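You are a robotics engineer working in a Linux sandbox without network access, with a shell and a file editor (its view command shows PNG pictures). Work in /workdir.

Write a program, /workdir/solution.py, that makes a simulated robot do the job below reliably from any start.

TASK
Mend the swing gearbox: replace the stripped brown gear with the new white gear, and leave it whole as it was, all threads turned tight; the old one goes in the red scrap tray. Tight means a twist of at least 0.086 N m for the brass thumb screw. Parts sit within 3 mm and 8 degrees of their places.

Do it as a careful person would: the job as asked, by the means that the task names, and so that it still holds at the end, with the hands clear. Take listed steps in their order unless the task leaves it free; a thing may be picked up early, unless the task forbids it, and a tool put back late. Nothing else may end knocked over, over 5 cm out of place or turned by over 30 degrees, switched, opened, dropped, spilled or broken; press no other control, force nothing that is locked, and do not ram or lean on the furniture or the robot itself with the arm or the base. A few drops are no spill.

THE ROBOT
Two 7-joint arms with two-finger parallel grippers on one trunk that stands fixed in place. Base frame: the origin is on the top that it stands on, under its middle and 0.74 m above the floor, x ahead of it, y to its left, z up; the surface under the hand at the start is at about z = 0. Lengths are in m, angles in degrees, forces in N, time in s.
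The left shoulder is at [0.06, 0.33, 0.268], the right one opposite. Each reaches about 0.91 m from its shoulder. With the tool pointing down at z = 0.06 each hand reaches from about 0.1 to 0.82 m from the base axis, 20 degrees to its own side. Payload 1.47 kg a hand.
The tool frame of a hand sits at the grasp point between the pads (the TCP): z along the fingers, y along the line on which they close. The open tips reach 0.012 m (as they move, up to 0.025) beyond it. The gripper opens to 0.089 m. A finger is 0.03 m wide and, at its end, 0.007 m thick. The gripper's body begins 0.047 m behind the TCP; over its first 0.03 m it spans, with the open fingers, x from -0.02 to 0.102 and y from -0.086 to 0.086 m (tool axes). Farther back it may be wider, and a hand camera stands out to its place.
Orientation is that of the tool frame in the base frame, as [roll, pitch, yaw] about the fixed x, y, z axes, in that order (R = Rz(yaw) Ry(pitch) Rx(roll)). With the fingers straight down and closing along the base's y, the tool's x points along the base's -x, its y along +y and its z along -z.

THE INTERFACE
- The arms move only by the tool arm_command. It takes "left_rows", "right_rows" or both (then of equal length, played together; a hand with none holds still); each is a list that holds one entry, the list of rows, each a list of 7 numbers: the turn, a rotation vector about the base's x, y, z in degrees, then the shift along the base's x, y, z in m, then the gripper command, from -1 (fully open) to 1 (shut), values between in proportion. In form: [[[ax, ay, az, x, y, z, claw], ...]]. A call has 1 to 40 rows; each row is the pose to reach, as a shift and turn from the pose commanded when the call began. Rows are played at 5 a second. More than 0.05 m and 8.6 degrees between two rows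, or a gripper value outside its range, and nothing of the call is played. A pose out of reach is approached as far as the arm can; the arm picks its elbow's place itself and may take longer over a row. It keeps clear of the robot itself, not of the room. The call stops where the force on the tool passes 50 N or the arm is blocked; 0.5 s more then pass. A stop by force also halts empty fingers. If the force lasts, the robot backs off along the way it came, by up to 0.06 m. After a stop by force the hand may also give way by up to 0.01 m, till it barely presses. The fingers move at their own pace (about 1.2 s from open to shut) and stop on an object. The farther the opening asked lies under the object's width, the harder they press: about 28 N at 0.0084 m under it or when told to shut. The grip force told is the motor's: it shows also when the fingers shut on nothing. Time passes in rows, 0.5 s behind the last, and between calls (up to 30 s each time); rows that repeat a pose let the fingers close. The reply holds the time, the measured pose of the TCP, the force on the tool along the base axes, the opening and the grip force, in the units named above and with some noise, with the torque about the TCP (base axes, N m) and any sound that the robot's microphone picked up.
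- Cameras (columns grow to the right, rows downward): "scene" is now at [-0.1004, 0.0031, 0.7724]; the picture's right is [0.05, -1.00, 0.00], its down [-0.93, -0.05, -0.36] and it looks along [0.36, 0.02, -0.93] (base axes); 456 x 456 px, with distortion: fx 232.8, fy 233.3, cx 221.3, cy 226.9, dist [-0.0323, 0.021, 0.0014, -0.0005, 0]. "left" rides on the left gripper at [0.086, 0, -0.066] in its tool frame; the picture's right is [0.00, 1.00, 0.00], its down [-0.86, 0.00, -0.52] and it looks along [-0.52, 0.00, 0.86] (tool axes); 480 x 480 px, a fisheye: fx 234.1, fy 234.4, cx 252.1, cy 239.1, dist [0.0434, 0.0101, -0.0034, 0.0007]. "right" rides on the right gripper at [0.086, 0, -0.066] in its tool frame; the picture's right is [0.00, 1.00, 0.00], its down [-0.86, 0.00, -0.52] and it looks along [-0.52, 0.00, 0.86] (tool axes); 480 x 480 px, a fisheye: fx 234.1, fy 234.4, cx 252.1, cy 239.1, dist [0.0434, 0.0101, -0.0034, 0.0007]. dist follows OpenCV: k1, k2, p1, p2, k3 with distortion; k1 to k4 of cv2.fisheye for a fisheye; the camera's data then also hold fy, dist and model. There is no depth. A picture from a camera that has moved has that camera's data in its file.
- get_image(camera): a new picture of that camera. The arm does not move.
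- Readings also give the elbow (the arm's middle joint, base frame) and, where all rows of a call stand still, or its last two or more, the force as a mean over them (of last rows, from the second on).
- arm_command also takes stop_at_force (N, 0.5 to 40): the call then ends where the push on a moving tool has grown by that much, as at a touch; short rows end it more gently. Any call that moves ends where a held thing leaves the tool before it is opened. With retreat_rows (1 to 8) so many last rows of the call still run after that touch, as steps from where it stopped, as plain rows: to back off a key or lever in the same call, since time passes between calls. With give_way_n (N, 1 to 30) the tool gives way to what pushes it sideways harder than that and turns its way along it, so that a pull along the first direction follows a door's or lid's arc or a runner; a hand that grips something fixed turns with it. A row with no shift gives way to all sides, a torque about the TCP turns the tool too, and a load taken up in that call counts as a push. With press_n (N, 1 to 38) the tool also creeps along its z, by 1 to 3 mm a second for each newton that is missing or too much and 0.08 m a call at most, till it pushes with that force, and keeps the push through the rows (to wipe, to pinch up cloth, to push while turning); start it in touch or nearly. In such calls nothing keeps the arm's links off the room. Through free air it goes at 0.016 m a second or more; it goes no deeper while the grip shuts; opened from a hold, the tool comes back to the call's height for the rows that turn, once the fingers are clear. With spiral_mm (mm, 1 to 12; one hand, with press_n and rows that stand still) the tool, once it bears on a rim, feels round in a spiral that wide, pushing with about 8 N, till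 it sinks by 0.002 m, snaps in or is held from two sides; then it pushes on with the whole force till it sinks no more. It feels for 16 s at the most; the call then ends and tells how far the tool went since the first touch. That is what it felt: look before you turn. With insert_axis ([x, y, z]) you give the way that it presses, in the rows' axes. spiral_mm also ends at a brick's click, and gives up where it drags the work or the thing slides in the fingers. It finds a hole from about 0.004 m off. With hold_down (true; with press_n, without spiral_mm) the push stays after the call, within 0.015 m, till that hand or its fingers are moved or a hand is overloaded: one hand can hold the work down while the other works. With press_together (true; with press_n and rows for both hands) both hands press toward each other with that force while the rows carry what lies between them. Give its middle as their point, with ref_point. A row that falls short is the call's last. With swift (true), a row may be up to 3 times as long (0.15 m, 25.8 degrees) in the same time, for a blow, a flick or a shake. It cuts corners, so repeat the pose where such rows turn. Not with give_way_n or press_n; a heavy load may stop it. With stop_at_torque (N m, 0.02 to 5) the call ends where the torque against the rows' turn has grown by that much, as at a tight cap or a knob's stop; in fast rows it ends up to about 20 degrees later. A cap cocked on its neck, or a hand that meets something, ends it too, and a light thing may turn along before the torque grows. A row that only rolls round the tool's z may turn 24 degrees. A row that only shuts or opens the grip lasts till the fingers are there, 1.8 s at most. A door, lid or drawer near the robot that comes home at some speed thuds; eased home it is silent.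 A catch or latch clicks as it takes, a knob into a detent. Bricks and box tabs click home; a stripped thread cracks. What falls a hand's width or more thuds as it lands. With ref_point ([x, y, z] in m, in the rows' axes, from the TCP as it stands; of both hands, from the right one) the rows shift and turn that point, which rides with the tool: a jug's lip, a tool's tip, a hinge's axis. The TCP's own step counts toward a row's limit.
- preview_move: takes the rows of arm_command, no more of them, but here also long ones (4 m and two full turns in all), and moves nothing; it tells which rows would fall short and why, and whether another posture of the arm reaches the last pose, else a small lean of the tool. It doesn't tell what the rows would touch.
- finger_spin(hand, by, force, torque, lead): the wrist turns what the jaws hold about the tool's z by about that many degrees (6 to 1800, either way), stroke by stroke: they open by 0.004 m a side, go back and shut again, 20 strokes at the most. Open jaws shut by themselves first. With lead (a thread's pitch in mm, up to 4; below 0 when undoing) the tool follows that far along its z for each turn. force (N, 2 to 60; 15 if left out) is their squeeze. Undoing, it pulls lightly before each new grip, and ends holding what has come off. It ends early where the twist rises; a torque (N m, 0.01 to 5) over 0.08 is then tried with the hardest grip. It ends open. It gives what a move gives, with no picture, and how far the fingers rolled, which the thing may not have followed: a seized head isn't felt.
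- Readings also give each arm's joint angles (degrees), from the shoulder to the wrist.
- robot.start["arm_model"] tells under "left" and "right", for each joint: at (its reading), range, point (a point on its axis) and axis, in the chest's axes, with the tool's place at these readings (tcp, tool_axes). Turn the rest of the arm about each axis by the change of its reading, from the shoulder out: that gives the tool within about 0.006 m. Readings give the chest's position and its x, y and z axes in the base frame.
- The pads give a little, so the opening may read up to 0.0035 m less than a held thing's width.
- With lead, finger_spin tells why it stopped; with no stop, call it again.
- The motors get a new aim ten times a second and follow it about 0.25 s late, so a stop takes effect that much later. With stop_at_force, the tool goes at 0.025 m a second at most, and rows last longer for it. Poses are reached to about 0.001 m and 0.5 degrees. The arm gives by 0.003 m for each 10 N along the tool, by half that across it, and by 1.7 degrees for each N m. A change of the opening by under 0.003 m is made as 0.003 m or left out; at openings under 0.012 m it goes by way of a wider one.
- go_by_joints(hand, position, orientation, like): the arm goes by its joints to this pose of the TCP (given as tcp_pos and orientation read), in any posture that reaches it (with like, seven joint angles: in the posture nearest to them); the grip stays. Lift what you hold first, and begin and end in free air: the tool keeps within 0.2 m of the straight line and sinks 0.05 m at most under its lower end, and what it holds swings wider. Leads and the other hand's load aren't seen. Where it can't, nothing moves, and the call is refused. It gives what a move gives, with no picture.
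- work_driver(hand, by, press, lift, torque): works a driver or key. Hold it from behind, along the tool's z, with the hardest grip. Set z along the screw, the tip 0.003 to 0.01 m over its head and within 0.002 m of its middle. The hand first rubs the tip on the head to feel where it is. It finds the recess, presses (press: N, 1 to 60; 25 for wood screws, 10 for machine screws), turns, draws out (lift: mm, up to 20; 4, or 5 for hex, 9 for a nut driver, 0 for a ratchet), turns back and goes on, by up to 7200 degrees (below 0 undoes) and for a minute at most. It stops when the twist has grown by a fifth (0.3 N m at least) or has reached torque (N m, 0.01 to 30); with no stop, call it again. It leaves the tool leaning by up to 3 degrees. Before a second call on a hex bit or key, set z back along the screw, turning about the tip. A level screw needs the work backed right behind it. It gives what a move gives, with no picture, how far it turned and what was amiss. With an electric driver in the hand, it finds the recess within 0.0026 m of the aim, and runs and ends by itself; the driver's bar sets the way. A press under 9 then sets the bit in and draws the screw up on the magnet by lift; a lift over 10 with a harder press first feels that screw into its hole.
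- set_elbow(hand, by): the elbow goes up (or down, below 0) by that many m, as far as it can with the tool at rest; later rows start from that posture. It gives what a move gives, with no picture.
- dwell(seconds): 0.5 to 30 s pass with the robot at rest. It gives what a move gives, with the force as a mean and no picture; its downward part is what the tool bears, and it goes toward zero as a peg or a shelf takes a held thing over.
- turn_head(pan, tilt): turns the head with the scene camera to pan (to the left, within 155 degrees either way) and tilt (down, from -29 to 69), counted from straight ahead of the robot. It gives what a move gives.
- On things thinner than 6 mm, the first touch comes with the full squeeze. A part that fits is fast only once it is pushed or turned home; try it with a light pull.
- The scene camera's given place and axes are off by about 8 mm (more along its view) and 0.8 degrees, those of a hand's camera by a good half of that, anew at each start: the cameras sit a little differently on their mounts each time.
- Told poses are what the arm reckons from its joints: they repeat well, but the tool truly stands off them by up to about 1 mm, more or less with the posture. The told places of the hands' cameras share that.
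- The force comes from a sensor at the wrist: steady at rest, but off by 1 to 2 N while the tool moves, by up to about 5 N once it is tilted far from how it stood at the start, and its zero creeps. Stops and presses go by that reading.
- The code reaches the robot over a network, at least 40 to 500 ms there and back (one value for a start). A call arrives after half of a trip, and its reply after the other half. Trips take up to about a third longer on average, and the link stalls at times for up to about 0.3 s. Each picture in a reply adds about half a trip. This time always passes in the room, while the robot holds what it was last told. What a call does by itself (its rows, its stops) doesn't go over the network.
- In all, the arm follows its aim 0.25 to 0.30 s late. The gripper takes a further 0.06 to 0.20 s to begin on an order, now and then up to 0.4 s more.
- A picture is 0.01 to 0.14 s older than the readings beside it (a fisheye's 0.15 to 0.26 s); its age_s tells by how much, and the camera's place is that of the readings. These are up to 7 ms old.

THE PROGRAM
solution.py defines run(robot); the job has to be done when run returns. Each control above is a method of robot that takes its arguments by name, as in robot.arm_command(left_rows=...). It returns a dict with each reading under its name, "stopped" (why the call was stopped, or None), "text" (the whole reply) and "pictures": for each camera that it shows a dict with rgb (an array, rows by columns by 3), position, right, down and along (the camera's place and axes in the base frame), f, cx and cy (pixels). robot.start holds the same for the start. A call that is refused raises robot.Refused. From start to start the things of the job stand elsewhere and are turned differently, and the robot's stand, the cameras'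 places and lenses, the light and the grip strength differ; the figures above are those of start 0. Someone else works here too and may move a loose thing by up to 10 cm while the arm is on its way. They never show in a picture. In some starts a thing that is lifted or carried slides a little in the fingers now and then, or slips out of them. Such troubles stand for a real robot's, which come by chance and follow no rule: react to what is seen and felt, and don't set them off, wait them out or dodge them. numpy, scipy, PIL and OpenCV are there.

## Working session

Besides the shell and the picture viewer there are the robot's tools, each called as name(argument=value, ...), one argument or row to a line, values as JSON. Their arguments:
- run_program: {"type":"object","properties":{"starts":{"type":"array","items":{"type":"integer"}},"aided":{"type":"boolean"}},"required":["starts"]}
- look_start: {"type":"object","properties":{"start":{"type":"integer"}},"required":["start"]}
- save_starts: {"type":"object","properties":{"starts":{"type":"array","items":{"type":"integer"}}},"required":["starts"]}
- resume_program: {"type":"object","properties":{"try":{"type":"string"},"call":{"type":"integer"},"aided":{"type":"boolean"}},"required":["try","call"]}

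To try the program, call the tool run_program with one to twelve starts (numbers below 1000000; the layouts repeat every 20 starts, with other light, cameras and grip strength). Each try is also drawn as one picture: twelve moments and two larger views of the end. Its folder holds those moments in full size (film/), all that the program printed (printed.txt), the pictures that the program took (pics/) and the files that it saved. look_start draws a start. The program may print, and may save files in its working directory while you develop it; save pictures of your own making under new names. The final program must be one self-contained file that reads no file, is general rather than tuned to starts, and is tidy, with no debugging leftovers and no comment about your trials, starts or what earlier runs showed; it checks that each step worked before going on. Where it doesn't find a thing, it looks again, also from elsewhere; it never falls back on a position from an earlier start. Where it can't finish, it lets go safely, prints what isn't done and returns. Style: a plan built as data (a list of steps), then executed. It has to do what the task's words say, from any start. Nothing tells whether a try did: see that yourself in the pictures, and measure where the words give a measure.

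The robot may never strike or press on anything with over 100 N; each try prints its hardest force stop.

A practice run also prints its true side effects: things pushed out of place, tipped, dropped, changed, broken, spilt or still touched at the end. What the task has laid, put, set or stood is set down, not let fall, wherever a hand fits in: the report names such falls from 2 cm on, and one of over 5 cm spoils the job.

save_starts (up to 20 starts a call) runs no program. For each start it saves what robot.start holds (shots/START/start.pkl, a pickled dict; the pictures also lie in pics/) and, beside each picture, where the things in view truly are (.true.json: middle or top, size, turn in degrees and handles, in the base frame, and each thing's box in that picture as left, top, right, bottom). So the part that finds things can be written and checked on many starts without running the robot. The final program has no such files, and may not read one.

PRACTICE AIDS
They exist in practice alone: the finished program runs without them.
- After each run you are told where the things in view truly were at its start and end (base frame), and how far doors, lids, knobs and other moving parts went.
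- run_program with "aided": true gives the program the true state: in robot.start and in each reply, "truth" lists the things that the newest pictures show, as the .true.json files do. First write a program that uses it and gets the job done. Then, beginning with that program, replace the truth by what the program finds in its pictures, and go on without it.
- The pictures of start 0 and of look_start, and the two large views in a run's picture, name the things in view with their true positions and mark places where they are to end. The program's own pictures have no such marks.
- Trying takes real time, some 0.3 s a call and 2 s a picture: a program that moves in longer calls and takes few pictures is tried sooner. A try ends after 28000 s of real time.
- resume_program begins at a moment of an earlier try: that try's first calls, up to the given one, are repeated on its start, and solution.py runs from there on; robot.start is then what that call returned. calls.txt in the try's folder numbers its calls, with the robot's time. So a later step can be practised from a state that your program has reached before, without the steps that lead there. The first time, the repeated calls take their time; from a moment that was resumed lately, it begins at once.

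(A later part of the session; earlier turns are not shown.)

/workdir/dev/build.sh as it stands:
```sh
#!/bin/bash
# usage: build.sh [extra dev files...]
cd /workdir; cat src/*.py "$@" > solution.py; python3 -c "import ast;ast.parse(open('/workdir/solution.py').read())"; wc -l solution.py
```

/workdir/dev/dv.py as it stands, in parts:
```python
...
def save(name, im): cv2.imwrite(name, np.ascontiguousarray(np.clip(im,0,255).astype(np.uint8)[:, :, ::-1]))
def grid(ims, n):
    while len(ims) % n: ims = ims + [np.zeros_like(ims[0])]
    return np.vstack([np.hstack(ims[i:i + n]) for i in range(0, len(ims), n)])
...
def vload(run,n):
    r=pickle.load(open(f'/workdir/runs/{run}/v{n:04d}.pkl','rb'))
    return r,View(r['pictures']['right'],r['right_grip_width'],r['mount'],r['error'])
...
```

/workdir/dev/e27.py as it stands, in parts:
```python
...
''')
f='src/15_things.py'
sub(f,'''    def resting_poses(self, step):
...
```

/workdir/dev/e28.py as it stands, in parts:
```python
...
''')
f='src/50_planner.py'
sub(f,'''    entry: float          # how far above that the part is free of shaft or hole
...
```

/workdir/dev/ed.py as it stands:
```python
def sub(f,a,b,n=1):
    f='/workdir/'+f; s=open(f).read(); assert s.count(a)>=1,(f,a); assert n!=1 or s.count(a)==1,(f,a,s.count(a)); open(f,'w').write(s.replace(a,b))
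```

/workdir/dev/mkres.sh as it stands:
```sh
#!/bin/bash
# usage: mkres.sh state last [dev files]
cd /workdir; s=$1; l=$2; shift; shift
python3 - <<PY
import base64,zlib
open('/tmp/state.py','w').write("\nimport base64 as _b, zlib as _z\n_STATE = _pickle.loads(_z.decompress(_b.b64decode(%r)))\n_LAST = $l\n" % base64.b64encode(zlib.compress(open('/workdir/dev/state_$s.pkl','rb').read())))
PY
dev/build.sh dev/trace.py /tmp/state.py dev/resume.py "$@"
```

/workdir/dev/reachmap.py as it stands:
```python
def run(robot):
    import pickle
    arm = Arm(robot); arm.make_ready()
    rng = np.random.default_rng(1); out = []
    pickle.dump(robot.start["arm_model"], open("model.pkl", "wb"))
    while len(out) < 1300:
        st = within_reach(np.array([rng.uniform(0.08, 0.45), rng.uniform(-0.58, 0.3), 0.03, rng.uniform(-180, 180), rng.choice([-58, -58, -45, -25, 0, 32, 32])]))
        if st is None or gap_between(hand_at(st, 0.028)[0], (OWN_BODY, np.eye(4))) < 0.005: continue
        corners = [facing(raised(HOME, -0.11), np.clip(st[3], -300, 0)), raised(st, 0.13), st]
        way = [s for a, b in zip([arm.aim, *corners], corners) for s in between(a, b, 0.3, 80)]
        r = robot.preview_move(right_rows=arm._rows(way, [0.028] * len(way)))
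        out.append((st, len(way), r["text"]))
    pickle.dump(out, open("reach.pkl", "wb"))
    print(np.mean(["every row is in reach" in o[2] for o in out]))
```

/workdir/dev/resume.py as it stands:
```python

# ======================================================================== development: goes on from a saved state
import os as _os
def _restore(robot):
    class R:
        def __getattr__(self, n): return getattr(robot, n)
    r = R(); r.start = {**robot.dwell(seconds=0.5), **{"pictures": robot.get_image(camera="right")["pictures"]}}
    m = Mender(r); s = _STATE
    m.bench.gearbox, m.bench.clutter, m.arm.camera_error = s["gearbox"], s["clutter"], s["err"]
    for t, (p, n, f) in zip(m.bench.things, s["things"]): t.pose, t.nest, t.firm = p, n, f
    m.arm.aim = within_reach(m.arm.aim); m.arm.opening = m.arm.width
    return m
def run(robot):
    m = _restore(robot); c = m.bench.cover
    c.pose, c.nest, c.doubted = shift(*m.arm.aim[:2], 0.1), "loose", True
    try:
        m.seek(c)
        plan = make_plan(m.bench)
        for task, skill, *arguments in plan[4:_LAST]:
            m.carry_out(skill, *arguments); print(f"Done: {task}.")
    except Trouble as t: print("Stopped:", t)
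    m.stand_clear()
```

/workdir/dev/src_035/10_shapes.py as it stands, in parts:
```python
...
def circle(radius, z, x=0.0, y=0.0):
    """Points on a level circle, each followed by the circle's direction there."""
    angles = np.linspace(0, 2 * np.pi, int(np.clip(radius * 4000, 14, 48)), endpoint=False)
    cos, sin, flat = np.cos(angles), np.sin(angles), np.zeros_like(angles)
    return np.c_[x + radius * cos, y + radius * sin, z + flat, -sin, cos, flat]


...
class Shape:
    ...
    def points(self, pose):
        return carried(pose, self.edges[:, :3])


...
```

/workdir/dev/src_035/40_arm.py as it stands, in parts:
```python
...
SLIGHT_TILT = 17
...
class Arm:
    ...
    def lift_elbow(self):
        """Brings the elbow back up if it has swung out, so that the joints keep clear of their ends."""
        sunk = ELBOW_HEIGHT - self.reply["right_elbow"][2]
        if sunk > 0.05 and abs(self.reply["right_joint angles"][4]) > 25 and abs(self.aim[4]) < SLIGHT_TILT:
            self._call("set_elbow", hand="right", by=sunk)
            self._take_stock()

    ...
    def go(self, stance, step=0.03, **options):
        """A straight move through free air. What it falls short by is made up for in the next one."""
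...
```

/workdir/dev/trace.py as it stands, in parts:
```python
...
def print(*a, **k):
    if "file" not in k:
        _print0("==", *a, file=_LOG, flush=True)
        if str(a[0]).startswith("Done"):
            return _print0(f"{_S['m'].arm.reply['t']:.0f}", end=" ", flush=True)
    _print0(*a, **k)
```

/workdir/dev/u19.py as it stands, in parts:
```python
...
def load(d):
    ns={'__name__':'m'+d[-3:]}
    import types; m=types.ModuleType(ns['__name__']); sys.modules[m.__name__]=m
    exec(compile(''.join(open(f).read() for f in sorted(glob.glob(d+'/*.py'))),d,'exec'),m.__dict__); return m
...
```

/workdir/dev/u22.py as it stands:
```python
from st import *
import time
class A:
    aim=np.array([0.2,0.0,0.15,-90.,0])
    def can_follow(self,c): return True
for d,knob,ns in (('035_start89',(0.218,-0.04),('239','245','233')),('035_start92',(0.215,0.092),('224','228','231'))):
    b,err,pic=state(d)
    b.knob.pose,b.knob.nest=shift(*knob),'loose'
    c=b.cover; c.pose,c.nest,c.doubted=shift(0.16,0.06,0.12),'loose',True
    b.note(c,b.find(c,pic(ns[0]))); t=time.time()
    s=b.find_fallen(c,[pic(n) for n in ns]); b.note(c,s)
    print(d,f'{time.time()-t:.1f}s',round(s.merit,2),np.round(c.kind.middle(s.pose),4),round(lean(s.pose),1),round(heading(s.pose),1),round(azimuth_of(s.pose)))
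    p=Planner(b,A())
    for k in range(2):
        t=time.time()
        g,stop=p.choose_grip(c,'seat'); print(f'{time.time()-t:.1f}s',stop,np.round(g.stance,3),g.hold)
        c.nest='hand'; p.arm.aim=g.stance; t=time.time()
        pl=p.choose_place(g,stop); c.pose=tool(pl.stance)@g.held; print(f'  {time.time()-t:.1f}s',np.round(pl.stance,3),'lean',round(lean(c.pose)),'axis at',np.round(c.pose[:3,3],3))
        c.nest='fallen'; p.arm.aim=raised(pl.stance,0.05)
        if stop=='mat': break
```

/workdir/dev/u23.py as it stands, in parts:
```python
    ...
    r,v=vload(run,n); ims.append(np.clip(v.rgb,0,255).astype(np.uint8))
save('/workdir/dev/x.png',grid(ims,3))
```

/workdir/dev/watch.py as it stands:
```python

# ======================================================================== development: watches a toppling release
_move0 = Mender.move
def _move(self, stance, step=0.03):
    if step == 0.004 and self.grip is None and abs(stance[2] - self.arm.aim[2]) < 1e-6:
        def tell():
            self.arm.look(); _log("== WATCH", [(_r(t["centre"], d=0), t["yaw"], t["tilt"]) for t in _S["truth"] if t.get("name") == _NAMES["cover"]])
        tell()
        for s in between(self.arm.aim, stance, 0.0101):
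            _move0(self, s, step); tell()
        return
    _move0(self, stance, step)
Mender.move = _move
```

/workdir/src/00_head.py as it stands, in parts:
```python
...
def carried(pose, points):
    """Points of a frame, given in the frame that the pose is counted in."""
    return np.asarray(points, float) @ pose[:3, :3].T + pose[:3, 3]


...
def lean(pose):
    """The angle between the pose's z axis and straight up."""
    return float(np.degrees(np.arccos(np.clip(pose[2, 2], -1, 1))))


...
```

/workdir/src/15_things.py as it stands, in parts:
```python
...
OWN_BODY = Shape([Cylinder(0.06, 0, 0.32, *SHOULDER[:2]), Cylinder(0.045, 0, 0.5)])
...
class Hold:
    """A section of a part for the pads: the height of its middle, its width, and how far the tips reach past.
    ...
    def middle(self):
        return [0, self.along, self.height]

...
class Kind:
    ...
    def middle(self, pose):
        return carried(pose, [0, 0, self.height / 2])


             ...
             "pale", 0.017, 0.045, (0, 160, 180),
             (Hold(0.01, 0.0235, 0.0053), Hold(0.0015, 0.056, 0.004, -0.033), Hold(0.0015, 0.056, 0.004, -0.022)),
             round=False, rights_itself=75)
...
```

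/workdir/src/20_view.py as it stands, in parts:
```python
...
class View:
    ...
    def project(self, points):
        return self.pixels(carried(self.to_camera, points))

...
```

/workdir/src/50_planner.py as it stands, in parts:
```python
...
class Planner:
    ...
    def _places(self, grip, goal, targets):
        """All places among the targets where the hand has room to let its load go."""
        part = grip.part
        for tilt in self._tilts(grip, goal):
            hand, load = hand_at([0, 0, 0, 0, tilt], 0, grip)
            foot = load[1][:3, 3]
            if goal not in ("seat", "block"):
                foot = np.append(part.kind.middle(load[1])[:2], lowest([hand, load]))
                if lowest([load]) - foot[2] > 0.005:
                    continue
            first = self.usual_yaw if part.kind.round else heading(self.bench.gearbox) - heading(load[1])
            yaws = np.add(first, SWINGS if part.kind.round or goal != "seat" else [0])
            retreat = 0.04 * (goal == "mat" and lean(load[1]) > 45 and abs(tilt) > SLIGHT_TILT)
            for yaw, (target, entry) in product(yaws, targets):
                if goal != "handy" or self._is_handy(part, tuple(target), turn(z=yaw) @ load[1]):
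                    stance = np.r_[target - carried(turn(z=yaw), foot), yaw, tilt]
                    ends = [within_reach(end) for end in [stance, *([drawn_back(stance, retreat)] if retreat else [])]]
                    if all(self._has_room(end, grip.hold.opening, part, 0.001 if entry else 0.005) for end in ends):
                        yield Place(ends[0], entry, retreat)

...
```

```bash
cd /workdir; d=$(ls -d runs/* | tail -1); grep -v "^   \[" $d/trace.txt | cut -c1-200 | sed -n '/fit the white/,$p'
```

```text
== Done: fit the white gear.
  choose_grip (0.9s) ('cover', [104.5, 45.6, 26.5], [-114.1, 25.0], 0.056, 'mat')
  find cover fallen merit 2.27 at [116.1, 72.6, 20.1] lean 160 heading 155.9 ERR [0.2, -1.2, -0.5] true yaw -114.0 tilt 160
  choose_grip (0.7s) ('cover', [103.7, 44.8, 26.5], [-114.1, 25.0], 0.056, 'mat')
  memorise (0.0s) ('cover', [30.3, 0.0, -6.9], 'seems', [-0.0, -0.0], 157.3, 'ERR [0.8, -1.5, -0.1] true yaw -114.0 tilt 160')
  choose_place (1.1s) ('mat', ([197.2, -177.7, 23.7], [-194.4, -60.0]))
  update (0.9s) ('cover', [30.3, 0.0, -6.9], 'lean', 75.0, 75.0, 'ERR [0.6, -0.4, -1.1] true yaw -13.0 tilt 75')
  choose_place (0.4s) ('mat', ([197.2, -177.7, 23.7], [-194.2, -60.0]))
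  sink (0.0s) (np.True_, [-0.2, -0.4, 0.7])
== WATCH [([213.0, -185.0, 37.0], -13.0, 64)]
== WATCH [([204.0, -182.0, 37.0], -12.0, 63)]
== WATCH [([194.0, -180.0, 37.0], -12.0, 61)]
== WATCH [([185.0, -177.0, 37.0], -11.0, 61)]
== WATCH [([176.0, -175.0, 37.0], -11.0, 60)]
  find cover None
== The cover isn't where it was. Looking for it.
  find cover loose merit 1.66 at [149.6, -154.8, 20.1] lean 160 heading 147.4 ERR [-0.6, -0.9, -0.5] true yaw -123.0 tilt 160
  find_fallen (5.8s) ('cover', 3, 'merit 1.75 at [151.5, -151.8, 12.8] lean 159 az 58 ERR [-0.2, -0.2, 0.1] true yaw -123.0 tilt 160')
  choose_grip (0.8s) ('cover', [133.5, -179.7, 26.8], [-121.8, 25.0], 0.056, 'mat')
  find cover fallen merit 2.27 at [150.2, -154.4, 20.8] lean 159 heading 147.3 ERR [0.0, -0.3, 0.1] true yaw -123.0 tilt 160
  choose_grip (0.8s) ('cover', [133.8, -179.8, 26.8], [-121.8, 25.0], 0.056, 'mat')
  memorise (0.0s) ('cover', [29.9, 0.6, -6.9], 'seems', [-0.1, 0.2], 147.9, 'ERR [-0.0, -0.3, 0.1] true yaw -123.0 tilt 160')
  choose_place (0.6s) ('mat', ([197.1, -176.9, 23.8], [-194.9, -59.2]))
  update (0.9s) ('cover', [29.9, 0.6, -6.1], 'lean', 75.3, 75.4, 'ERR [0.8, 0.4, -0.2] true yaw -11.0 tilt 76')
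  choose_place (0.4s) ('mat', ([196.5, -176.7, 23.8], [-195.2, -59.2]))
  sink (0.0s) (np.True_, [0.2, 0.3, 0.8])
== WATCH [([213.0, -182.0, 37.0], -17.0, 63)]
== WATCH [([203.0, -180.0, 37.0], -18.0, 62)]
== WATCH [([194.0, -178.0, 37.0], -18.0, 60)]
== WATCH [([186.0, -175.0, 37.0], -19.0, 58)]
== WATCH [([176.0, -173.0, 37.0], -20.0, 58)]
  find cover None
== The cover isn't where it was. Looking for it.
  find cover loose merit 1.86 at [175.4, -153.1, 17.0] lean 180 heading 75.3 ERR [-0.5, 0.2, -0.5] true yaw 165.0 tilt 180
  find_fallen (6.0s) ('cover', 3, 'merit 1.70 at [176.1, -153.2, 8.5] lean 180 az 12 ERR [0.3, 0.1, -0.5] true yaw 165.0 tilt 180')
  choose_grip (1.6s) ('cover', [148.3, -145.9, 32.3], [-14.8, 38.0], 0.056, 'mat')
  find cover fallen merit 2.34 at [177.4, -153.4, 17.0] lean 180 heading 75.2 ERR [1.6, -0.0, -0.5] true yaw 165.0 tilt 180
  choose_grip (1.2s) ('cover', [149.6, -146.1, 32.3], [-14.8, 38.0], 0.056, 'mat')
  memorise (0.0s) ('cover', [-13.6, 0.0, 29.7], 'seems', [-0.7, 0.2], 75.5, 'ERR [2.0, -0.0, -0.5] true yaw 165.0 tilt 180')
  choose_place (0.2s) ('mat', ([262.1, -196.2, 47.2], [-89.7, -67.0]))
  update (0.7s) ('cover', [-13.6, 0.0, 29.7], 'lean', 75.1, -0.2, 'ERR [0.1, 0.6, -1.5] true yaw -89.0 tilt 75')
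  choose_place (0.1s) ('mat', ([262.2, -196.2, 47.3], [-89.6, -67.0]))
  sink (0.0s) (np.True_, [0.4, -0.1, -1.2])
== WATCH [([262.0, -175.0, 38.0], -89.0, 68)]
== WATCH [([263.0, -199.0, 9.0], -88.0, 0)]
== WATCH [([263.0, -199.0, 9.0], -88.0, 0)]
== WATCH [([263.0, -199.0, 9.0], -88.0, 0)]
== WATCH [([263.0, -199.0, 9.0], -88.0, 0)]
  find cover loose merit 1.84 at [263.6, -185.2, 0.0] lean 0 heading 2.3 ERR [1.2, 0.5, -0.5] true yaw -88.0 tilt 0
  choose_grip (0.1s) ('cover', [263.6, -185.2, 30.0], [-87.7, 0.0], 0.0235, 'seat')
  find cover loose merit 1.85 at [263.0, -186.3, 0.0] lean 0 heading 2.4 ERR [0.6, -0.6, -0.5] true yaw -88.0 tilt 0
  choose_grip (0.1s) ('cover', [263.0, -186.3, 30.0], [-87.6, 0.0], 0.0235, 'seat')
  memorise (0.0s) ('cover', [-0.3, 0.0, 29.8], 'seems', [-0.1, 0.3], 2.9, 'ERR [0.9, -0.7, -0.6] true yaw -88.0 tilt 0')
  choose_place (0.1s) ('seat', ([323.8, -20.0, 101.8], [-90.3, 0.0]))
  update (0.8s) ('cover', [-0.3, 0.0, 29.8], 'lean', 0.2, -0.0, 'ERR [0.2, -0.2, 1.0] true yaw -91.0 tilt 1')
  choose_place (0.0s) ('seat', ([323.8, -20.0, 101.8], [-90.2, 0.0]))
  sink (0.0s) (np.True_, [0.0, 0.1, 0.6])
  find cover seat merit 2.23 at [323.9, -20.2, 72.0] lean 0 heading -0.4 ERR [0.8, -0.5, -0.5] true yaw -91.0 tilt 0
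== Done: put the cover on.
```

```bash
cd /workdir/dev; cat > e29.py <<'EOF'
from ed import sub
f='src/15_things.py'
sub(f,'Hold(0.0015, 0.056, 0.004, -0.022))','Hold(0.0015, 0.056, 0.004, 0.019))')
f='src/50_planner.py'
sub(f,'''            retreat = 0.04 * (goal == "mat" and lean(load[1]) > 45 and abs(tilt) > SLIGHT_TILT)
''','''            retreat = 0.03 * (topples and abs(tilt) > SLIGHT_TILT)
''')
sub(f,'''            foot = load[1][:3, 3]
''','''            foot, topples = load[1][:3, 3], goal == "mat" and lean(load[1]) > 45
            if topples and carried(load[1], grip.hold.middle)[2] < part.kind.middle(load[1])[2]:
                continue
''')
sub(f,'''        """All places among the targets where the hand has room to let its load go."""
''','''        """All places among the targets where the hand has room to let its load go.

        A part that is to topple upright has to be held by its upper end, or it would hang on the fingers.
        """
''')
EOF
python3 e29.py; python3 u22.py; ./mkres.sh 035_start92 8 dev/watch.py
```

```text
035_start89 6.7s 1.73 [0.0682 0.0406 0.0085] 180.0 -34.4 -98
0.9s mat [ 9.30000e-02  7.70000e-02  2.90000e-02 -1.24437e+02  3.80000e+01] Hold(height=0.0015, width=0.056, depth=0.004, along=-0.033)
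  0.4s [ 4.3200e-01 -2.7800e-01  5.9000e-02 -9.0482e+01 -7.2000e+01] lean 70 axis at [ 0.432 -0.252  0.022]
035_start92 5.7s 1.78 [0.1178 0.076  0.0121] 160.0 156.0 66
0.4s mat [ 1.26000e-01  9.40000e-02  4.20000e-02 -1.14039e+02  1.50000e+01] Hold(height=0.0015, width=0.056, depth=0.004, along=0.019)
  0.2s [ 2.20000e-01 -1.20000e-01  7.30000e-02 -2.39795e+02 -7.00000e+01] lean 75 axis at [ 0.23  -0.137  0.049]
2043 solution.py
```

resume_program(
  try="035_start92",
  call=187,
  aided=true,
)

```text
start 92: the program ran to its end; ended at 608 s after 164 calls; force stops 0; side effects: none; picture: runs/038_start92/film.png
truly, at the start (base frame, m): white gear middle [0.316, -0.167, 0.013], turned 156.0 degrees; cream gearbox cover middle [0.323, -0.033, 0.081], turned -90.0 degrees; brass thumb screw middle [0.283, -0.02, 0.081], turned -90.0 degrees; brass thumb screw middle [0.363, -0.02, 0.081], turned -90.0 degrees; black swing knob middle [0.323, -0.02, 0.105], turned -90.0 degrees; red scrap tray top [0.226, -0.017, 0.004], turned 100.0 degrees; screw block middle [0.368, -0.255, 0.009], turned -90.0 degrees; leaflet middle [0.587, -0.015, 0.133], turned -103.0 degrees; red scrap tray middle [0.226, -0.017, 0.012], turned 100.0 degrees; black dimmer knob middle [0.353, 0.395, 0.008], turned -90.0 degrees; cream fan regulator middle [0.273, 0.425, 0.02], turned -90.0 degrees
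truly, at the end (base frame, m): black crank gear middle [0.323, -0.044, 0.055], turned -90.0 degrees; white gear middle [0.323, -0.02, 0.069], turned 156.0 degrees; cream gearbox cover middle [0.323, -0.033, 0.081], turned -90.0 degrees; brass thumb screw middle [0.369, -0.276, 0.024], turned -106.0 degrees; brass thumb screw middle [0.369, -0.233, 0.024], turned -110.0 degrees; black swing knob middle [0.215, 0.092, 0.01], turned -89.0 degrees; stripped brown gear middle [0.224, -0.003, 0.017], turned -75.0 degrees; red scrap tray top [0.226, -0.017, 0.004], turned 100.0 degrees; red scrap tray middle [0.226, -0.017, 0.012], turned 100.0 degrees; leaflet middle [0.587, -0.015, 0.133], turned -103.0 degrees; white socket module middle [0.273, 0.51, 0.015], turned -90.0 degrees; cream fan regulator middle [0.273, 0.425, 0.02], turned -90.0 degrees; screw block middle [0.368, -0.255, 0.009], turned -90.0 degrees; grey dimmer module middle [0.353, 0.52, 0.02], turned -90.0 degrees; blue regulator knob middle [0.353, 0.455, 0.008], turned -55.0 degrees; black dimmer knob middle [0.353, 0.395, 0.008], turned -90.0 degrees
381 418 462 Mishap: the cover slipped out of the fingers.
602
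```

```bash
cd /workdir; d=$(ls -d runs/* | tail -1); grep -v "^   \[" $d/trace.txt | cut -c1-200 | sed -n '/fit the white/,$p'; dev/mkres.sh 035_start89 8 dev/watch.py
```

```text
== Done: fit the white gear.
  choose_grip (0.6s) ('cover', [126.4, 94.4, 41.9], [-113.9, 15.0], 0.056, 'mat')
  find cover fallen merit 2.40 at [117.3, 72.7, 20.1] lean 160 heading 156.1 ERR [1.4, -1.1, -0.5] true yaw -114.0 tilt 160
  choose_grip (0.5s) ('cover', [126.6, 93.6, 41.9], [-113.9, 15.0], 0.056, 'mat')
  memorise (0.0s) ('cover', [-16.2, 0.0, 27.3], 'seems', [-2.0, 0.0], 157.5, 'ERR [1.3, -0.1, -0.5] true yaw -114.0 tilt 163')
  choose_place (0.3s) ('mat', ([206.3, -154.7, 74.0], [-254.3, -70.0]))
  update (0.6s) ('cover', [-13.3, 0.0, 34.6], 'lean', 64.7, 14.7, 'ERR [2.5, -10.2, 3.3] true yaw -74.0 tilt 79')
  choose_place (0.1s) ('mat', ([204.1, -147.9, 71.1], [-253.8, -69.5]))
  sink (0.0s) (np.True_, [-0.6, -0.3, 2.9])
== WATCH [([211.0, -176.0, 38.0], -74.0, 76)]
== WATCH [([208.0, -166.0, 36.0], -74.0, 57)]
== WATCH [([204.0, -152.0, 9.0], -74.0, 0)]
== WATCH [([204.0, -152.0, 9.0], -74.0, 0)]
  find cover loose merit 1.90 at [200.3, -140.4, 0.0] lean 0 heading 16.0 ERR [0.0, -1.2, -0.5] true yaw -74.0 tilt 0
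  choose_grip (0.2s) ('cover', [200.3, -140.4, 30.0], [-74.0, 0.0], 0.0235, 'seat')
  find cover loose merit 1.82 at [200.7, -139.5, 0.0] lean 0 heading 16.3 ERR [0.4, -0.2, -0.5] true yaw -74.0 tilt 0
  choose_grip (0.1s) ('cover', [200.7, -139.5, 30.0], [-73.7, 0.0], 0.0235, 'seat')
  memorise (0.0s) ('cover', [0.1, 0.0, 30.0], 'seems', [-0.7, 0.5], 15.7, 'ERR [-0.1, 0.1, -0.6] true yaw -74.0 tilt 0')
  choose_place (0.1s) ('seat', ([323.8, -20.4, 102.0], [-89.5, 0.0]))
== Mishap: the cover slipped out of the fingers.
  find cover loose merit 1.97 at [200.4, -139.1, 0.0] lean 0 heading 16.8 ERR [0.2, 0.2, -0.5] true yaw -73.0 tilt 0
  find_fallen (5.2s) ('cover', 3, 'merit 1.82 at [200.8, -139.0, 8.5] lean 0 az 17 ERR [0.7, 0.3, -0.5] true yaw -73.0 tilt 0')
  choose_grip (0.1s) ('cover', [200.8, -139.0, 30.0], [-73.0, 0.0], 0.0235, 'seat')
  find cover fallen merit 2.20 at [200.5, -139.0, 0.0] lean 0 heading 17.0 ERR [0.4, 0.3, -0.5] true yaw -73.0 tilt 0
  choose_grip (0.1s) ('cover', [200.5, -139.0, 30.0], [-73.0, 0.0], 0.0235, 'seat')
  memorise (0.0s) ('cover', [-0.7, 0.0, 30.0], 'seems', [-1.0, 0.5], 17.1, 'ERR [-0.3, 0.4, -0.7] true yaw -73.0 tilt 0')
  choose_place (0.1s) ('seat', ([323.8, -19.6, 102.0], [-89.5, 0.0]))
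  update (1.1s) ('cover', [-0.7, 0.0, 30.0], 'lean', 0.2, -0.0, 'ERR [0.1, -0.5, 0.5] true yaw -90.0 tilt 0')
  choose_place (0.0s) ('seat', ([323.8, -19.6, 102.0], [-89.5, 0.0]))
  sink (0.0s) (np.True_, [-0.1, 0.3, 0.2])
  find cover seat merit 2.28 at [323.7, -20.6, 72.0] lean 0 heading 0.3 ERR [0.8, -0.9, -0.5] true yaw -90.0 tilt 0
== Done: put the cover on.
2043 solution.py
```

resume_program(
  try="035_start89",
  call=200,
  aided=true,
)

```text
start 89: the program ran to its end; ended at 593 s after 162 calls; force stops 0; side effects: none; picture: runs/039_start89/film.png
truly, at the start (base frame, m): white gear middle [0.187, -0.226, 0.013], turned 35.0 degrees; cream gearbox cover middle [0.323, -0.133, 0.081], turned -90.0 degrees; brass thumb screw middle [0.283, -0.12, 0.081], turned -90.0 degrees; brass thumb screw middle [0.363, -0.12, 0.081], turned -90.0 degrees; black swing knob middle [0.323, -0.12, 0.105], turned -90.0 degrees; red scrap tray top [0.303, 0.135, 0.004], turned -90.0 degrees; leaflet middle [0.616, -0.207, 0.133], turned -88.0 degrees; screw block middle [0.368, -0.355, 0.009], turned -90.0 degrees; red scrap tray middle [0.303, 0.135, 0.012], turned -90.0 degrees; black dimmer knob middle [0.353, 0.295, 0.008], turned -90.0 degrees; cream fan regulator middle [0.273, 0.325, 0.02], turned -90.0 degrees; blue regulator knob middle [0.353, 0.355, 0.008], turned -55.0 degrees; grey dimmer module middle [0.353, 0.42, 0.02], turned -90.0 degrees
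truly, at the end (base frame, m): black crank gear middle [0.323, -0.144, 0.055], turned -90.0 degrees; white gear middle [0.323, -0.12, 0.069], turned -46.0 degrees; cream gearbox cover middle [0.029, -0.126, 0.009], turned -122.0 degrees; brass thumb screw middle [0.368, -0.378, 0.024], turned -103.0 degrees; brass thumb screw middle [0.368, -0.333, 0.024], turned -101.0 degrees; black swing knob middle [0.218, -0.04, 0.01], turned -90.0 degrees; stripped brown gear middle [0.303, 0.137, 0.017], turned -90.0 degrees; red scrap tray top [0.303, 0.135, 0.004], turned -90.0 degrees; white socket module middle [0.273, 0.41, 0.015], turned -90.0 degrees; fan switchboard middle [0.333, 0.6, 0.023], turned -90.0 degrees; grey dimmer module middle [0.353, 0.42, 0.02], turned -90.0 degrees; cream fan regulator middle [0.273, 0.325, 0.02], turned -90.0 degrees; blue regulator knob middle [0.353, 0.355, 0.008], turned -55.0 degrees; red scrap tray middle [0.303, 0.135, 0.012], turned -90.0 degrees; black dimmer knob middle [0.353, 0.295, 0.008], turned -90.0 degrees; screw block middle [0.368, -0.355, 0.009], turned -90.0 degrees
385 423 492 The cover didn't go down into its place. Trying again.
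The cover didn't go down into its place. Trying again.
Mishap: the cover slipped out of the fingers.
Mishap: the arm fell short.
Stopped: the cover is nowhere to be seen
```

```bash
cd /workdir; d=$(ls -d runs/* | tail -1); grep -v "^   \[" $d/trace.txt | cut -c1-200 | sed -n '1,/lift the cover/p;/fit the white/,$p'
```

```text
  find cover loose merit 1.74 at [68.7, 41.1, 17.0] lean 180 heading -34.5 ERR [0.2, 1.0, -0.5] true yaw 56.0 tilt 180
  find_fallen (6.5s) ('cover', 3, 'merit 1.73 at [68.5, 40.8, 8.5] lean 180 az -98 ERR [0.0, 0.8, -0.5] true yaw 56.0 tilt 180')
== Done: lift the cover off.
== Done: fit the white gear.
  choose_grip (0.9s) ('cover', [93.2, 76.8, 29.2], [-124.4, 38.0], 0.056, 'mat')
  find cover fallen merit 2.41 at [67.9, 40.4, 17.0] lean 180 heading -34.4 ERR [-0.6, 0.3, -0.5] true yaw 56.0 tilt 180
  choose_grip (0.8s) ('cover', [92.6, 76.4, 29.2], [-124.4, 38.0], 0.056, 'mat')
  memorise (0.0s) ('cover', [-27.6, 0.0, 36.1], 'seems', [-0.2, -0.1], -35.0, 'ERR [-0.3, -0.6, -0.5] true yaw 56.0 tilt 180')
  choose_place (0.4s) ('mat', ([431.6, -277.8, 59.9], [-90.7, -72.0]))
  update (0.9s) ('cover', [-27.6, 0.0, 33.4], 'lean', 69.9, -1.4, 'ERR [-0.8, -8.0, -5.0] true yaw -91.0 tilt 50')
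  choose_place (0.1s) ('mat', ([432.1, -275.2, 59.6], [-89.9, -72.0]))
  sink (0.0s) (False, [0.0, 0.0, -8.0])
== The cover didn't go down into its place. Trying again.
  choose_place (0.2s) ('mat', ([276.1, -291.2, 59.6], [-89.9, -72.0]))
  update (0.6s) ('cover', [-27.6, 0.0, 33.4], 'lean', 69.9, -1.0, 'ERR [-1.0, -8.1, -4.8] true yaw -90.0 tilt 50')
  choose_place (0.1s) ('mat', ([276.2, -291.2, 59.9], [-89.6, -72.0]))
  sink (0.0s) (False, [0.0, 0.0, -8.0])
== The cover didn't go down into its place. Trying again.
  choose_place (0.5s) ('mat', ([89.9, -114.3, 59.9], [-164.6, -72.0]))
  update (0.9s) ('cover', [-27.6, 0.0, 33.4], 'lean', 70.2, -75.8, 'ERR [-8.2, -1.4, -5.2] true yaw -165.0 tilt 50')
  choose_place (0.9s) ('mat', ([154.4, 80.8, 60.3], [-89.3, -72.0]))
== Mishap: the cover slipped out of the fingers.
== Mishap: the arm fell short.
== Stopped: the cover is nowhere to be seen
```

```bash
cd /workdir; ls runs | tail -4; sed -n '/fit the white/,$p' runs/039_start89/trace.txt | cut -c1-230
```

```text
036_start92
037_start92
038_start92
039_start89
== Done: fit the white gear.
  choose_grip (0.9s) ('cover', [93.2, 76.8, 29.2], [-124.4, 38.0], 0.056, 'mat')
   [89] t497.0 arm_command n3  p[321.8, -125.7, 148.6] o[-179.7, 0.2, 88.9] F[0.3, -0.1, 0.4] Tz0.01 w0.0665 
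   [90] t500.2 arm_command n13  p[92.5, 77.2, 148.0] o[-180.0, 0.4, 55.5] F[0.4, -0.4, 0.4] Tz0.03 w0.0665 
   [91] t501.5 set_elbow n0 {'hand': 'right', 'by': 0.06520000000000004} p[93.2, 76.4, 148.1] o[-179.9, 0.4, 55.6] F[0.3, -0.6, 0.4] Tz0.01 w0.0665 
   [92] t503.3 arm_command n6  p[92.4, 76.6, 148.1] o[179.8, 37.7, 55.3] F[0.4, 0.6, 0.7] Tz0.0 w0.0665 
   [93] t504.5 arm_command n3  p[92.4, 77.2, 79.0] o[179.9, 38.1, 55.6] F[0.4, 0.4, 0.2] Tz-0.01 w0.0665 
   [94] look
  find cover fallen merit 2.41 at [67.9, 40.4, 17.0] lean 180 heading -34.4 ERR [-0.6, 0.3, -0.5] true yaw 56.0 tilt 180
  choose_grip (0.8s) ('cover', [92.6, 76.4, 29.2], [-124.4, 38.0], 0.056, 'mat')
   [96] t508.5 arm_command n1  p[93.2, 77.1, 79.7] o[179.9, 38.0, 55.5] F[0.5, 0.2, 0.3] Tz-0.03 w0.0665 
   [97] t513.1 arm_command n20 {'stop_at_force': 4} p[92.8, 76.0, 29.2] o[179.9, 38.0, 55.5] F[0.4, 0.3, 0.8] Tz-0.02 w0.0665 
   [98] t513.9 arm_command n1  p[92.8, 76.1, 29.5] o[179.9, 38.0, 55.5] F[0.4, 0.2, 0.8] Tz-0.02 w0.0665 
   [99] t514.7 arm_command n1  p[92.8, 76.1, 29.4] o[179.9, 38.0, 55.5] F[0.4, 0.4, 0.6] Tz-0.01 w0.0665 
   [100] t515.5 arm_command n1  p[92.7, 77.0, 29.6] o[179.9, 38.0, 55.6] F[0.5, 0.2, 0.8] Tz-0.03 w0.0665 
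   [101] t516.3 arm_command n1  p[92.8, 76.1, 28.2] o[179.9, 38.0, 55.5] F[0.4, 0.4, 0.5] Tz-0.01 w0.0665 
   [102] t518.4 arm_command n2  p[92.6, 76.6, 28.5] o[-179.9, 37.7, 55.7] F[0.5, 0.6, 0.7] Tz0.0 w0.0559 
   [103] look
  memorise (0.0s) ('cover', [-27.6, 0.0, 36.1], 'seems', [-0.2, -0.1], -35.0, 'ERR [-0.3, -0.6, -0.5] true yaw 56.0 tilt 180')
  choose_place (0.4s) ('mat', ([431.6, -277.8, 59.9], [-90.7, -72.0]))
   [105] t523.2 arm_command n16  p[92.7, 76.5, 156.3] o[-179.5, 37.8, 55.8] F[0.7, 0.4, 0.4] Tz-0.03 w0.0559 
   [106] t525.0 arm_command n6  p[92.3, 76.7, 155.7] o[-179.7, 0.1, 55.5] F[0.2, -0.4, 0.1] Tz0.02 w0.0559 
   [107] t529.6 arm_command n20  p[431.9, -277.7, 156.0] o[179.8, 0.1, 89.3] F[0.1, 0.2, 0.6] Tz0.04 w0.0559 
   [108] t531.2 set_elbow n0 {'hand': 'right', 'by': 0.16080000000000005} p[431.7, -277.3, 155.5] o[179.9, 0.0, 89.4] F[0.3, -0.2, 0.0] Tz0.02 w0.0559 
   [109] t533.8 arm_command n10  p[431.7, -277.7, 155.9] o[-179.5, -72.2, 88.9] F[0.3, -1.3, 1.0] Tz0.0 w0.0559 
   [110] t536.6 arm_command n11  p[431.5, -278.7, 74.8] o[-179.5, -72.1, 88.8] F[0.7, -1.2, 1.1] Tz0.05 w0.0559 
   [111] look
  update (0.9s) ('cover', [-27.6, 0.0, 33.4], 'lean', 69.9, -1.4, 'ERR [-0.8, -8.0, -5.0] true yaw -91.0 tilt 50')
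  choose_place (0.1s) ('mat', ([432.1, -275.2, 59.6], [-89.9, -72.0]))
   [113] t538.6 arm_command n1  p[431.9, -275.5, 65.3] o[-179.6, -72.0, 89.7] F[0.6, -1.4, 1.1] Tz0.02 w0.0559 
   [114] t540.8 arm_command n8 {'stop_at_force': 3} p[432.0, -275.0, 52.0] o[-179.5, -72.0, 89.6] F[0.3, -1.3, 1.2] Tz0.01 w0.0559 
  sink (0.0s) (False, [0.0, 0.0, -8.0])
== The cover didn't go down into its place. Trying again.
   [115] t542.6 arm_command n6  p[431.7, -275.0, 74.8] o[178.9, -71.9, 91.1] F[0.6, -1.2, 0.8] Tz0.06 w0.0559 
  choose_place (0.2s) ('mat', ([276.1, -291.2, 59.6], [-89.9, -72.0]))
   [117] t545.0 arm_command n7  p[432.0, -275.3, 123.8] o[178.9, -71.9, 91.1] F[0.9, -1.4, 1.0] Tz0.08 w0.0559 
   [118] t547.5 arm_command n10  p[432.1, -275.6, 124.0] o[180.0, 0.1, 90.1] F[0.2, -0.6, 0.4] Tz0.02 w0.0559 
   [119] t549.5 arm_command n7  p[276.8, -291.4, 123.5] o[-180.0, 0.0, 90.2] F[0.4, -0.6, 0.9] Tz0.02 w0.0559 
   [120] t550.7 set_elbow n0 {'hand': 'right', 'by': 0.08890000000000003} p[276.2, -291.2, 123.4] o[-179.9, 0.0, 90.1] F[0.3, -0.7, 0.6] Tz0.03 w0.0559 
   [121] t554.2 arm_command n10  p[276.6, -291.1, 123.4] o[-179.5, -72.3, 89.5] F[0.5, -1.5, 1.1] Tz0.01 w0.0559 
   [122] t556.2 arm_command n7  p[275.8, -291.3, 74.9] o[-179.5, -72.1, 89.5] F[0.6, -1.3, 1.2] Tz0.04 w0.0559 
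   [123] look
  update (0.6s) ('cover', [-27.6, 0.0, 33.4], 'lean', 69.9, -1.0, 'ERR [-1.0, -8.1, -4.8] true yaw -90.0 tilt 50')
  choose_place (0.1s) ('mat', ([276.2, -291.2, 59.9], [-89.6, -72.0]))
   [125] t558.1 arm_command n2  p[276.1, -291.2, 66.0] o[-179.6, -72.1, 90.2] F[0.6, -1.2, 1.0] Tz0.05 w0.0559 
   [126] t560.3 arm_command n8 {'stop_at_force': 3} p[275.6, -291.0, 52.4] o[-179.6, -72.1, 90.1] F[0.6, -1.3, 1.2] Tz0.04 w0.0559 
  sink (0.0s) (False, [0.0, 0.0, -8.0])
== The cover didn't go down into its place. Trying again.
   [127] t562.1 arm_command n6  p[276.6, -290.9, 74.7] o[178.7, -72.0, 91.7] F[0.7, -1.3, 1.2] Tz0.06 w0.0559 
   [128] preview FAILS [[0.276, -0.291, 0.156, -89.575, -72.0], [0.276, -0.291, 0.156, -89.575, 0.0], [0.178, -0.178, 0.156, -74.575, 0.0], [0.178, -0.178, 0.156, -74.575, -72.0], [0.178, -0.178, 0.075, -74.575, -72.0], [0.178, -0
  choose_place (0.5s) ('mat', ([89.9, -114.3, 59.9], [-164.6, -72.0]))
   [130] t564.8 arm_command n7  p[276.6, -291.4, 124.3] o[179.7, -71.6, 90.7] F[0.5, -1.3, 0.9] Tz0.02 w0.0559 
   [131] t567.8 arm_command n10  p[275.7, -291.4, 123.5] o[-179.9, 0.2, 90.4] F[0.2, -0.4, 0.6] Tz0.01 w0.0559 
   [132] t569.4 set_elbow n0 {'hand': 'right', 'by': 0.23900000000000005} p[275.7, -291.1, 123.7] o[-179.9, 0.0, 90.4] F[0.3, -0.7, 0.7] Tz0.01 w0.0559 
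   [133] t572.3 arm_command n11  p[90.0, -114.8, 123.8] o[-180.0, -0.1, 15.6] F[0.4, -0.5, 0.4] Tz0.03 w0.0559 
   [134] t574.9 arm_command n10  p[89.3, -114.3, 124.3] o[-179.4, -72.0, 14.8] F[1.5, -1.2, 1.1] Tz0.18 w0.0559 
   [135] t576.9 arm_command n7  p[89.9, -114.3, 74.6] o[-179.5, -71.9, 15.0] F[1.4, -1.2, 0.9] Tz0.17 w0.0559 
   [136] look
  update (0.9s) ('cover', [-27.6, 0.0, 33.4], 'lean', 70.2, -75.8, 'ERR [-8.2, -1.4, -5.2] true yaw -165.0 tilt 50')
  choose_place (0.9s) ('mat', ([154.4, 80.8, 60.3], [-89.3, -72.0]))
   [138] t582.3 arm_command n16  p[90.6, -114.2, 150.6] o[179.8, -71.8, 15.6] F[1.6, -1.3, 1.1] Tz0.18 w0.0257 stopped in row 11 (right hand): the held thing left the tool; the commanded pose is now the measured one
   [139] t584.3 arm_command n2  p[90.3, -114.5, 150.3] o[179.7, -71.9, 15.8] F[1.3, -1.3, 0.9] Tz0.19 w0.0665 
== Mishap: the cover slipped out of the fingers.
   [140] t585.7 arm_command n4  p[90.5, -114.8, 170.3] o[179.7, -71.9, 15.9] F[1.5, -1.3, 1.0] Tz0.19 w0.0665 
   [142] t587.4 arm_command n2  p[90.3, -113.9, 219.4] o[179.7, -71.7, 15.9] F[1.4, -1.1, 1.0] Tz0.16 w0.0665 
   [143] t588.8 arm_command n10  p[90.4, -113.8, 219.6] o[179.7, -71.9, 15.8] F[1.5, -1.4, 1.1] Tz0.19 w0.0504 
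== Mishap: the arm fell short.
   [144] t590.2 arm_command n4  p[90.5, -113.9, 235.0] o[179.7, -71.9, 15.9] F[1.3, -1.3, 1.0] Tz0.19 w0.0504 
   [145] preview FAILS [[0.09, -0.114, 0.24, -164.485, -71.9], [0.09, -0.114, 0.24, -164.485, 0.0], [0.112, -0.158, 0.24, -90.482, 0.0], [0.112, -0.158, 0.24, -90.482, 0.0], [0.112, -0.158, 0.22, -90.482, 0.0]]
   [146] preview FAILS [[0.09, -0.114, 0.24, -164.485, -71.9], [0.09, -0.114, 0.24, -164.485, 0.0], [0.163, -0.109, 0.24, -0.482, 0.0], [0.163, -0.109, 0.24, -0.482, 0.0], [0.163, -0.109, 0.17, -0.482, 0.0]]
   [147] preview FAILS [[0.09, -0.114, 0.24, -164.485, -71.9], [0.3, -0.2, 0.24, -164.485, 0.0], [0.3, -0.2, 0.24, -180.482, 0.0], [0.063, -0.108, 0.24, -180.482, 0.0], [0.063, -0.108, 0.22, -180.482, 0.0]]
   [148] preview FAILS [[0.09, -0.114, 0.24, -164.485, -71.9], [0.09, -0.114, 0.24, -164.485, 0.0], [0.2, -0.11, 0.24, -90.482, 0.0], [0.2, -0.11, 0.24, -90.482, 0.0], [0.2, -0.11, 0.17, -90.482, 0.0]]
   [149] preview FAILS [[0.09, -0.114, 0.24, -164.485, -71.9], [0.09, -0.114, 0.24, -164.485, 0.0], [0.2, -0.25, 0.24, -90.482, 0.0], [0.2, -0.25, 0.24, -90.482, 0.0], [0.2, -0.25, 0.13, -90.482, 0.0]]
   [150] preview FAILS [[0.09, -0.114, 0.24, -164.485, -71.9], [0.09, -0.114, 0.24, -164.485, 0.0], [0.2, 0.03, 0.24, -90.482, 0.0], [0.2, 0.03, 0.24, -90.482, 0.0], [0.2, 0.03, 0.13, -90.482, 0.0]]
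   [151] preview FAILS [[0.09, -0.114, 0.24, -164.485, -71.9], [0.3, -0.2, 0.24, -164.485, 0.0], [0.3, -0.2, 0.24, -90.482, 0.0], [0.2, -0.39, 0.24, -90.482, 0.0], [0.2, -0.39, 0.13, -90.482, 0.0]]
   [152] preview FAILS [[0.09, -0.114, 0.24, -164.485, -71.9], [0.09, -0.114, 0.24, -164.485, 0.0], [0.36, -0.11, 0.24, -90.482, 0.0], [0.36, -0.11, 0.24, -90.482, 0.0], [0.36, -0.11, 0.17, -90.482, 0.0]]
   [153] preview FAILS [[0.09, -0.114, 0.24, -164.485, -71.9], [0.09, -0.114, 0.24, -164.485, 0.0], [0.36, -0.25, 0.24, -90.482, 0.0], [0.36, -0.25, 0.24, -90.482, 0.0], [0.36, -0.25, 0.13, -90.482, 0.0]]
   [154] preview FAILS [[0.09, -0.114, 0.24, -164.485, -71.9], [0.09, -0.114, 0.24, -164.485, 0.0], [0.36, 0.03, 0.24, -90.482, 0.0], [0.36, 0.03, 0.24, -90.482, 0.0], [0.36, 0.03, 0.13, -90.482, 0.0]]
   [155] preview FAILS [[0.09, -0.114, 0.24, -164.485, -71.9], [0.09, -0.114, 0.24, -164.485, 0.0], [0.36, -0.39, 0.24, -90.482, 0.0], [0.36, -0.39, 0.24, -90.482, 0.0], [0.36, -0.39, 0.13, -90.482, 0.0]]
   [156] preview FAILS [[0.09, -0.114, 0.24, -164.485, -71.9], [0.09, -0.114, 0.24, -164.485, 0.0], [0.2, 0.17, 0.24, -90.482, 0.0], [0.2, 0.17, 0.24, -90.482, 0.0], [0.2, 0.17, 0.13, -90.482, 0.0]]
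   [157] preview FAILS [[0.09, -0.114, 0.24, -164.485, -71.9], [0.3, -0.2, 0.24, -164.485, 0.0], [0.3, -0.2, 0.24, -90.482, 0.0], [0.2, -0.53, 0.24, -90.482, 0.0], [0.2, -0.53, 0.13, -90.482, 0.0]]
   [158] preview FAILS [[0.09, -0.114, 0.24, -164.485, -71.9], [0.09, -0.114, 0.24, -164.485, 0.0], [0.36, 0.17, 0.24, -90.482, 0.0], [0.36, 0.17, 0.24, -90.482, 0.0], [0.36, 0.17, 0.13, -90.482, 0.0]]
   [159] preview FAILS [[0.09, -0.114, 0.24, -164.485, -71.9], [0.09, -0.114, 0.24, -164.485, 0.0], [0.36, -0.53, 0.24, -90.482, 0.0], [0.36, -0.53, 0.24, -90.482, 0.0], [0.36, -0.53, 0.13, -90.482, 0.0]]
== Stopped: the cover is nowhere to be seen
   [160] t592.9 arm_command n3  p[90.5, -113.9, 234.9] o[179.7, -71.9, 15.9] F[1.3, -1.4, 1.2] Tz0.19 w0.0504 
```

```bash
cd /workdir/dev; cat > u24.py <<'EOF'
from dv import *
ims=[]
for run,n in (('036_start92',87),('036_start92',95),('039_start89',94),('039_start89',103),('039_start89',111),('039_start89',136)):
    r,v=vload(run,n); im=np.clip(v.rgb,0,255).astype(np.uint8).copy()
    print(run,n,np.round(v.camera[:3,3],3),r['right_joint angles'],r['right_elbow'])
    P=OWN_BODY.points(np.eye(4)); 
    for q in v.project(P):
        if np.all(np.abs(q)<2000): cv2.circle(im,(int(q[0]),int(q[1])),1,(255,0,255),-1)
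    for x in range(0,480,50):
        cv2.putText(im,str(x),(x,10),0,0.3,(255,255,0)); cv2.putText(im,str(x),(0,x),0,0.3,(255,255,0))
    ims.append(im)
save('/workdir/dev/x.png',grid(ims,3))
print(pickle.load(open(glob.glob('/workdir/shots/*/start.pkl')[0],'rb'))['arm_model']['right'])
EOF
python3 u24.py
```

```text
036_start92 87 [0.128 0.14  0.144] [67.1, 60.4, 5.6, 66.7, 19.3, 107.8, -156.8] [0.1641, -0.0689, 0.367]
036_start92 95 [0.153 0.166 0.202] [65.3, 66.2, 8.2, 46.9, 18.2, 121.8, -151.7] [0.1738, -0.0641, 0.339]
039_start89 94 [0.154 0.168 0.078] [30.7, 44.0, 56.0, 105.7, -15.6, 82.7, 40.2] [0.231, -0.1781, 0.458]
039_start89 103 [0.154 0.167 0.029] [32.6, 49.2, 52.7, 106.7, -19.6, 77.1, 40.8] [0.2419, -0.1641, 0.435]
039_start89 111 [ 0.431 -0.316  0.178] [-96.5, 68.6, 67.6, 136.8, 1.4, 49.6, -115.1] [0.0771, -0.6141, 0.3561]
039_start89 136 [ 0.055 -0.124  0.178] [-22.3, -9.3, 161.8, 162.4, -53.0, 74.6, 171.0] [-0.023, -0.2781, 0.5489]
{'at': [70.43, -50.49, -40.22, 130.76, -30.02, 91.74, -138.83], 'range': [[-175.0, 175.0], [-116.0, 118.0], [-175.0, 175.0], [-3.0, 181.0], [-175.0, 175.0], [-95.0, 178.0], [-175.0, 175.0]], 'point': [[0.06, -0.33, 0.0], [0.06, -0.33, 0.0], [-0.0157, -0.543, 0.1864], [0.0248, -0.5303, 0.2174], [0.3065, -0.3356, 0.2951], [0.3065, -0.3356, 0.2951], [0.3639, -0.2857, 0.1981]], 'axis': [[0.0, 0.0, 1.0], [-0.9422, 0.335, 0.0], [-0.2585, -0.7269, 0.6362], [-0.5818, 0.6429, 0.4982], [0.7528, 0.6575, 0.0308], [-0.6577, 0.7532, -0.0022], [0.0018, -0.0014, -1.0]], 'slides': [False, False, False, False, False, False, False], 'tcp': [0.3641, -0.2859, 0.0483], 'tool_axes': [[-1.0, 0.0008, -0.0018], [0.0008, 1.0, -0.0014], [0.0018, -0.0014, -1.0]]}
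```

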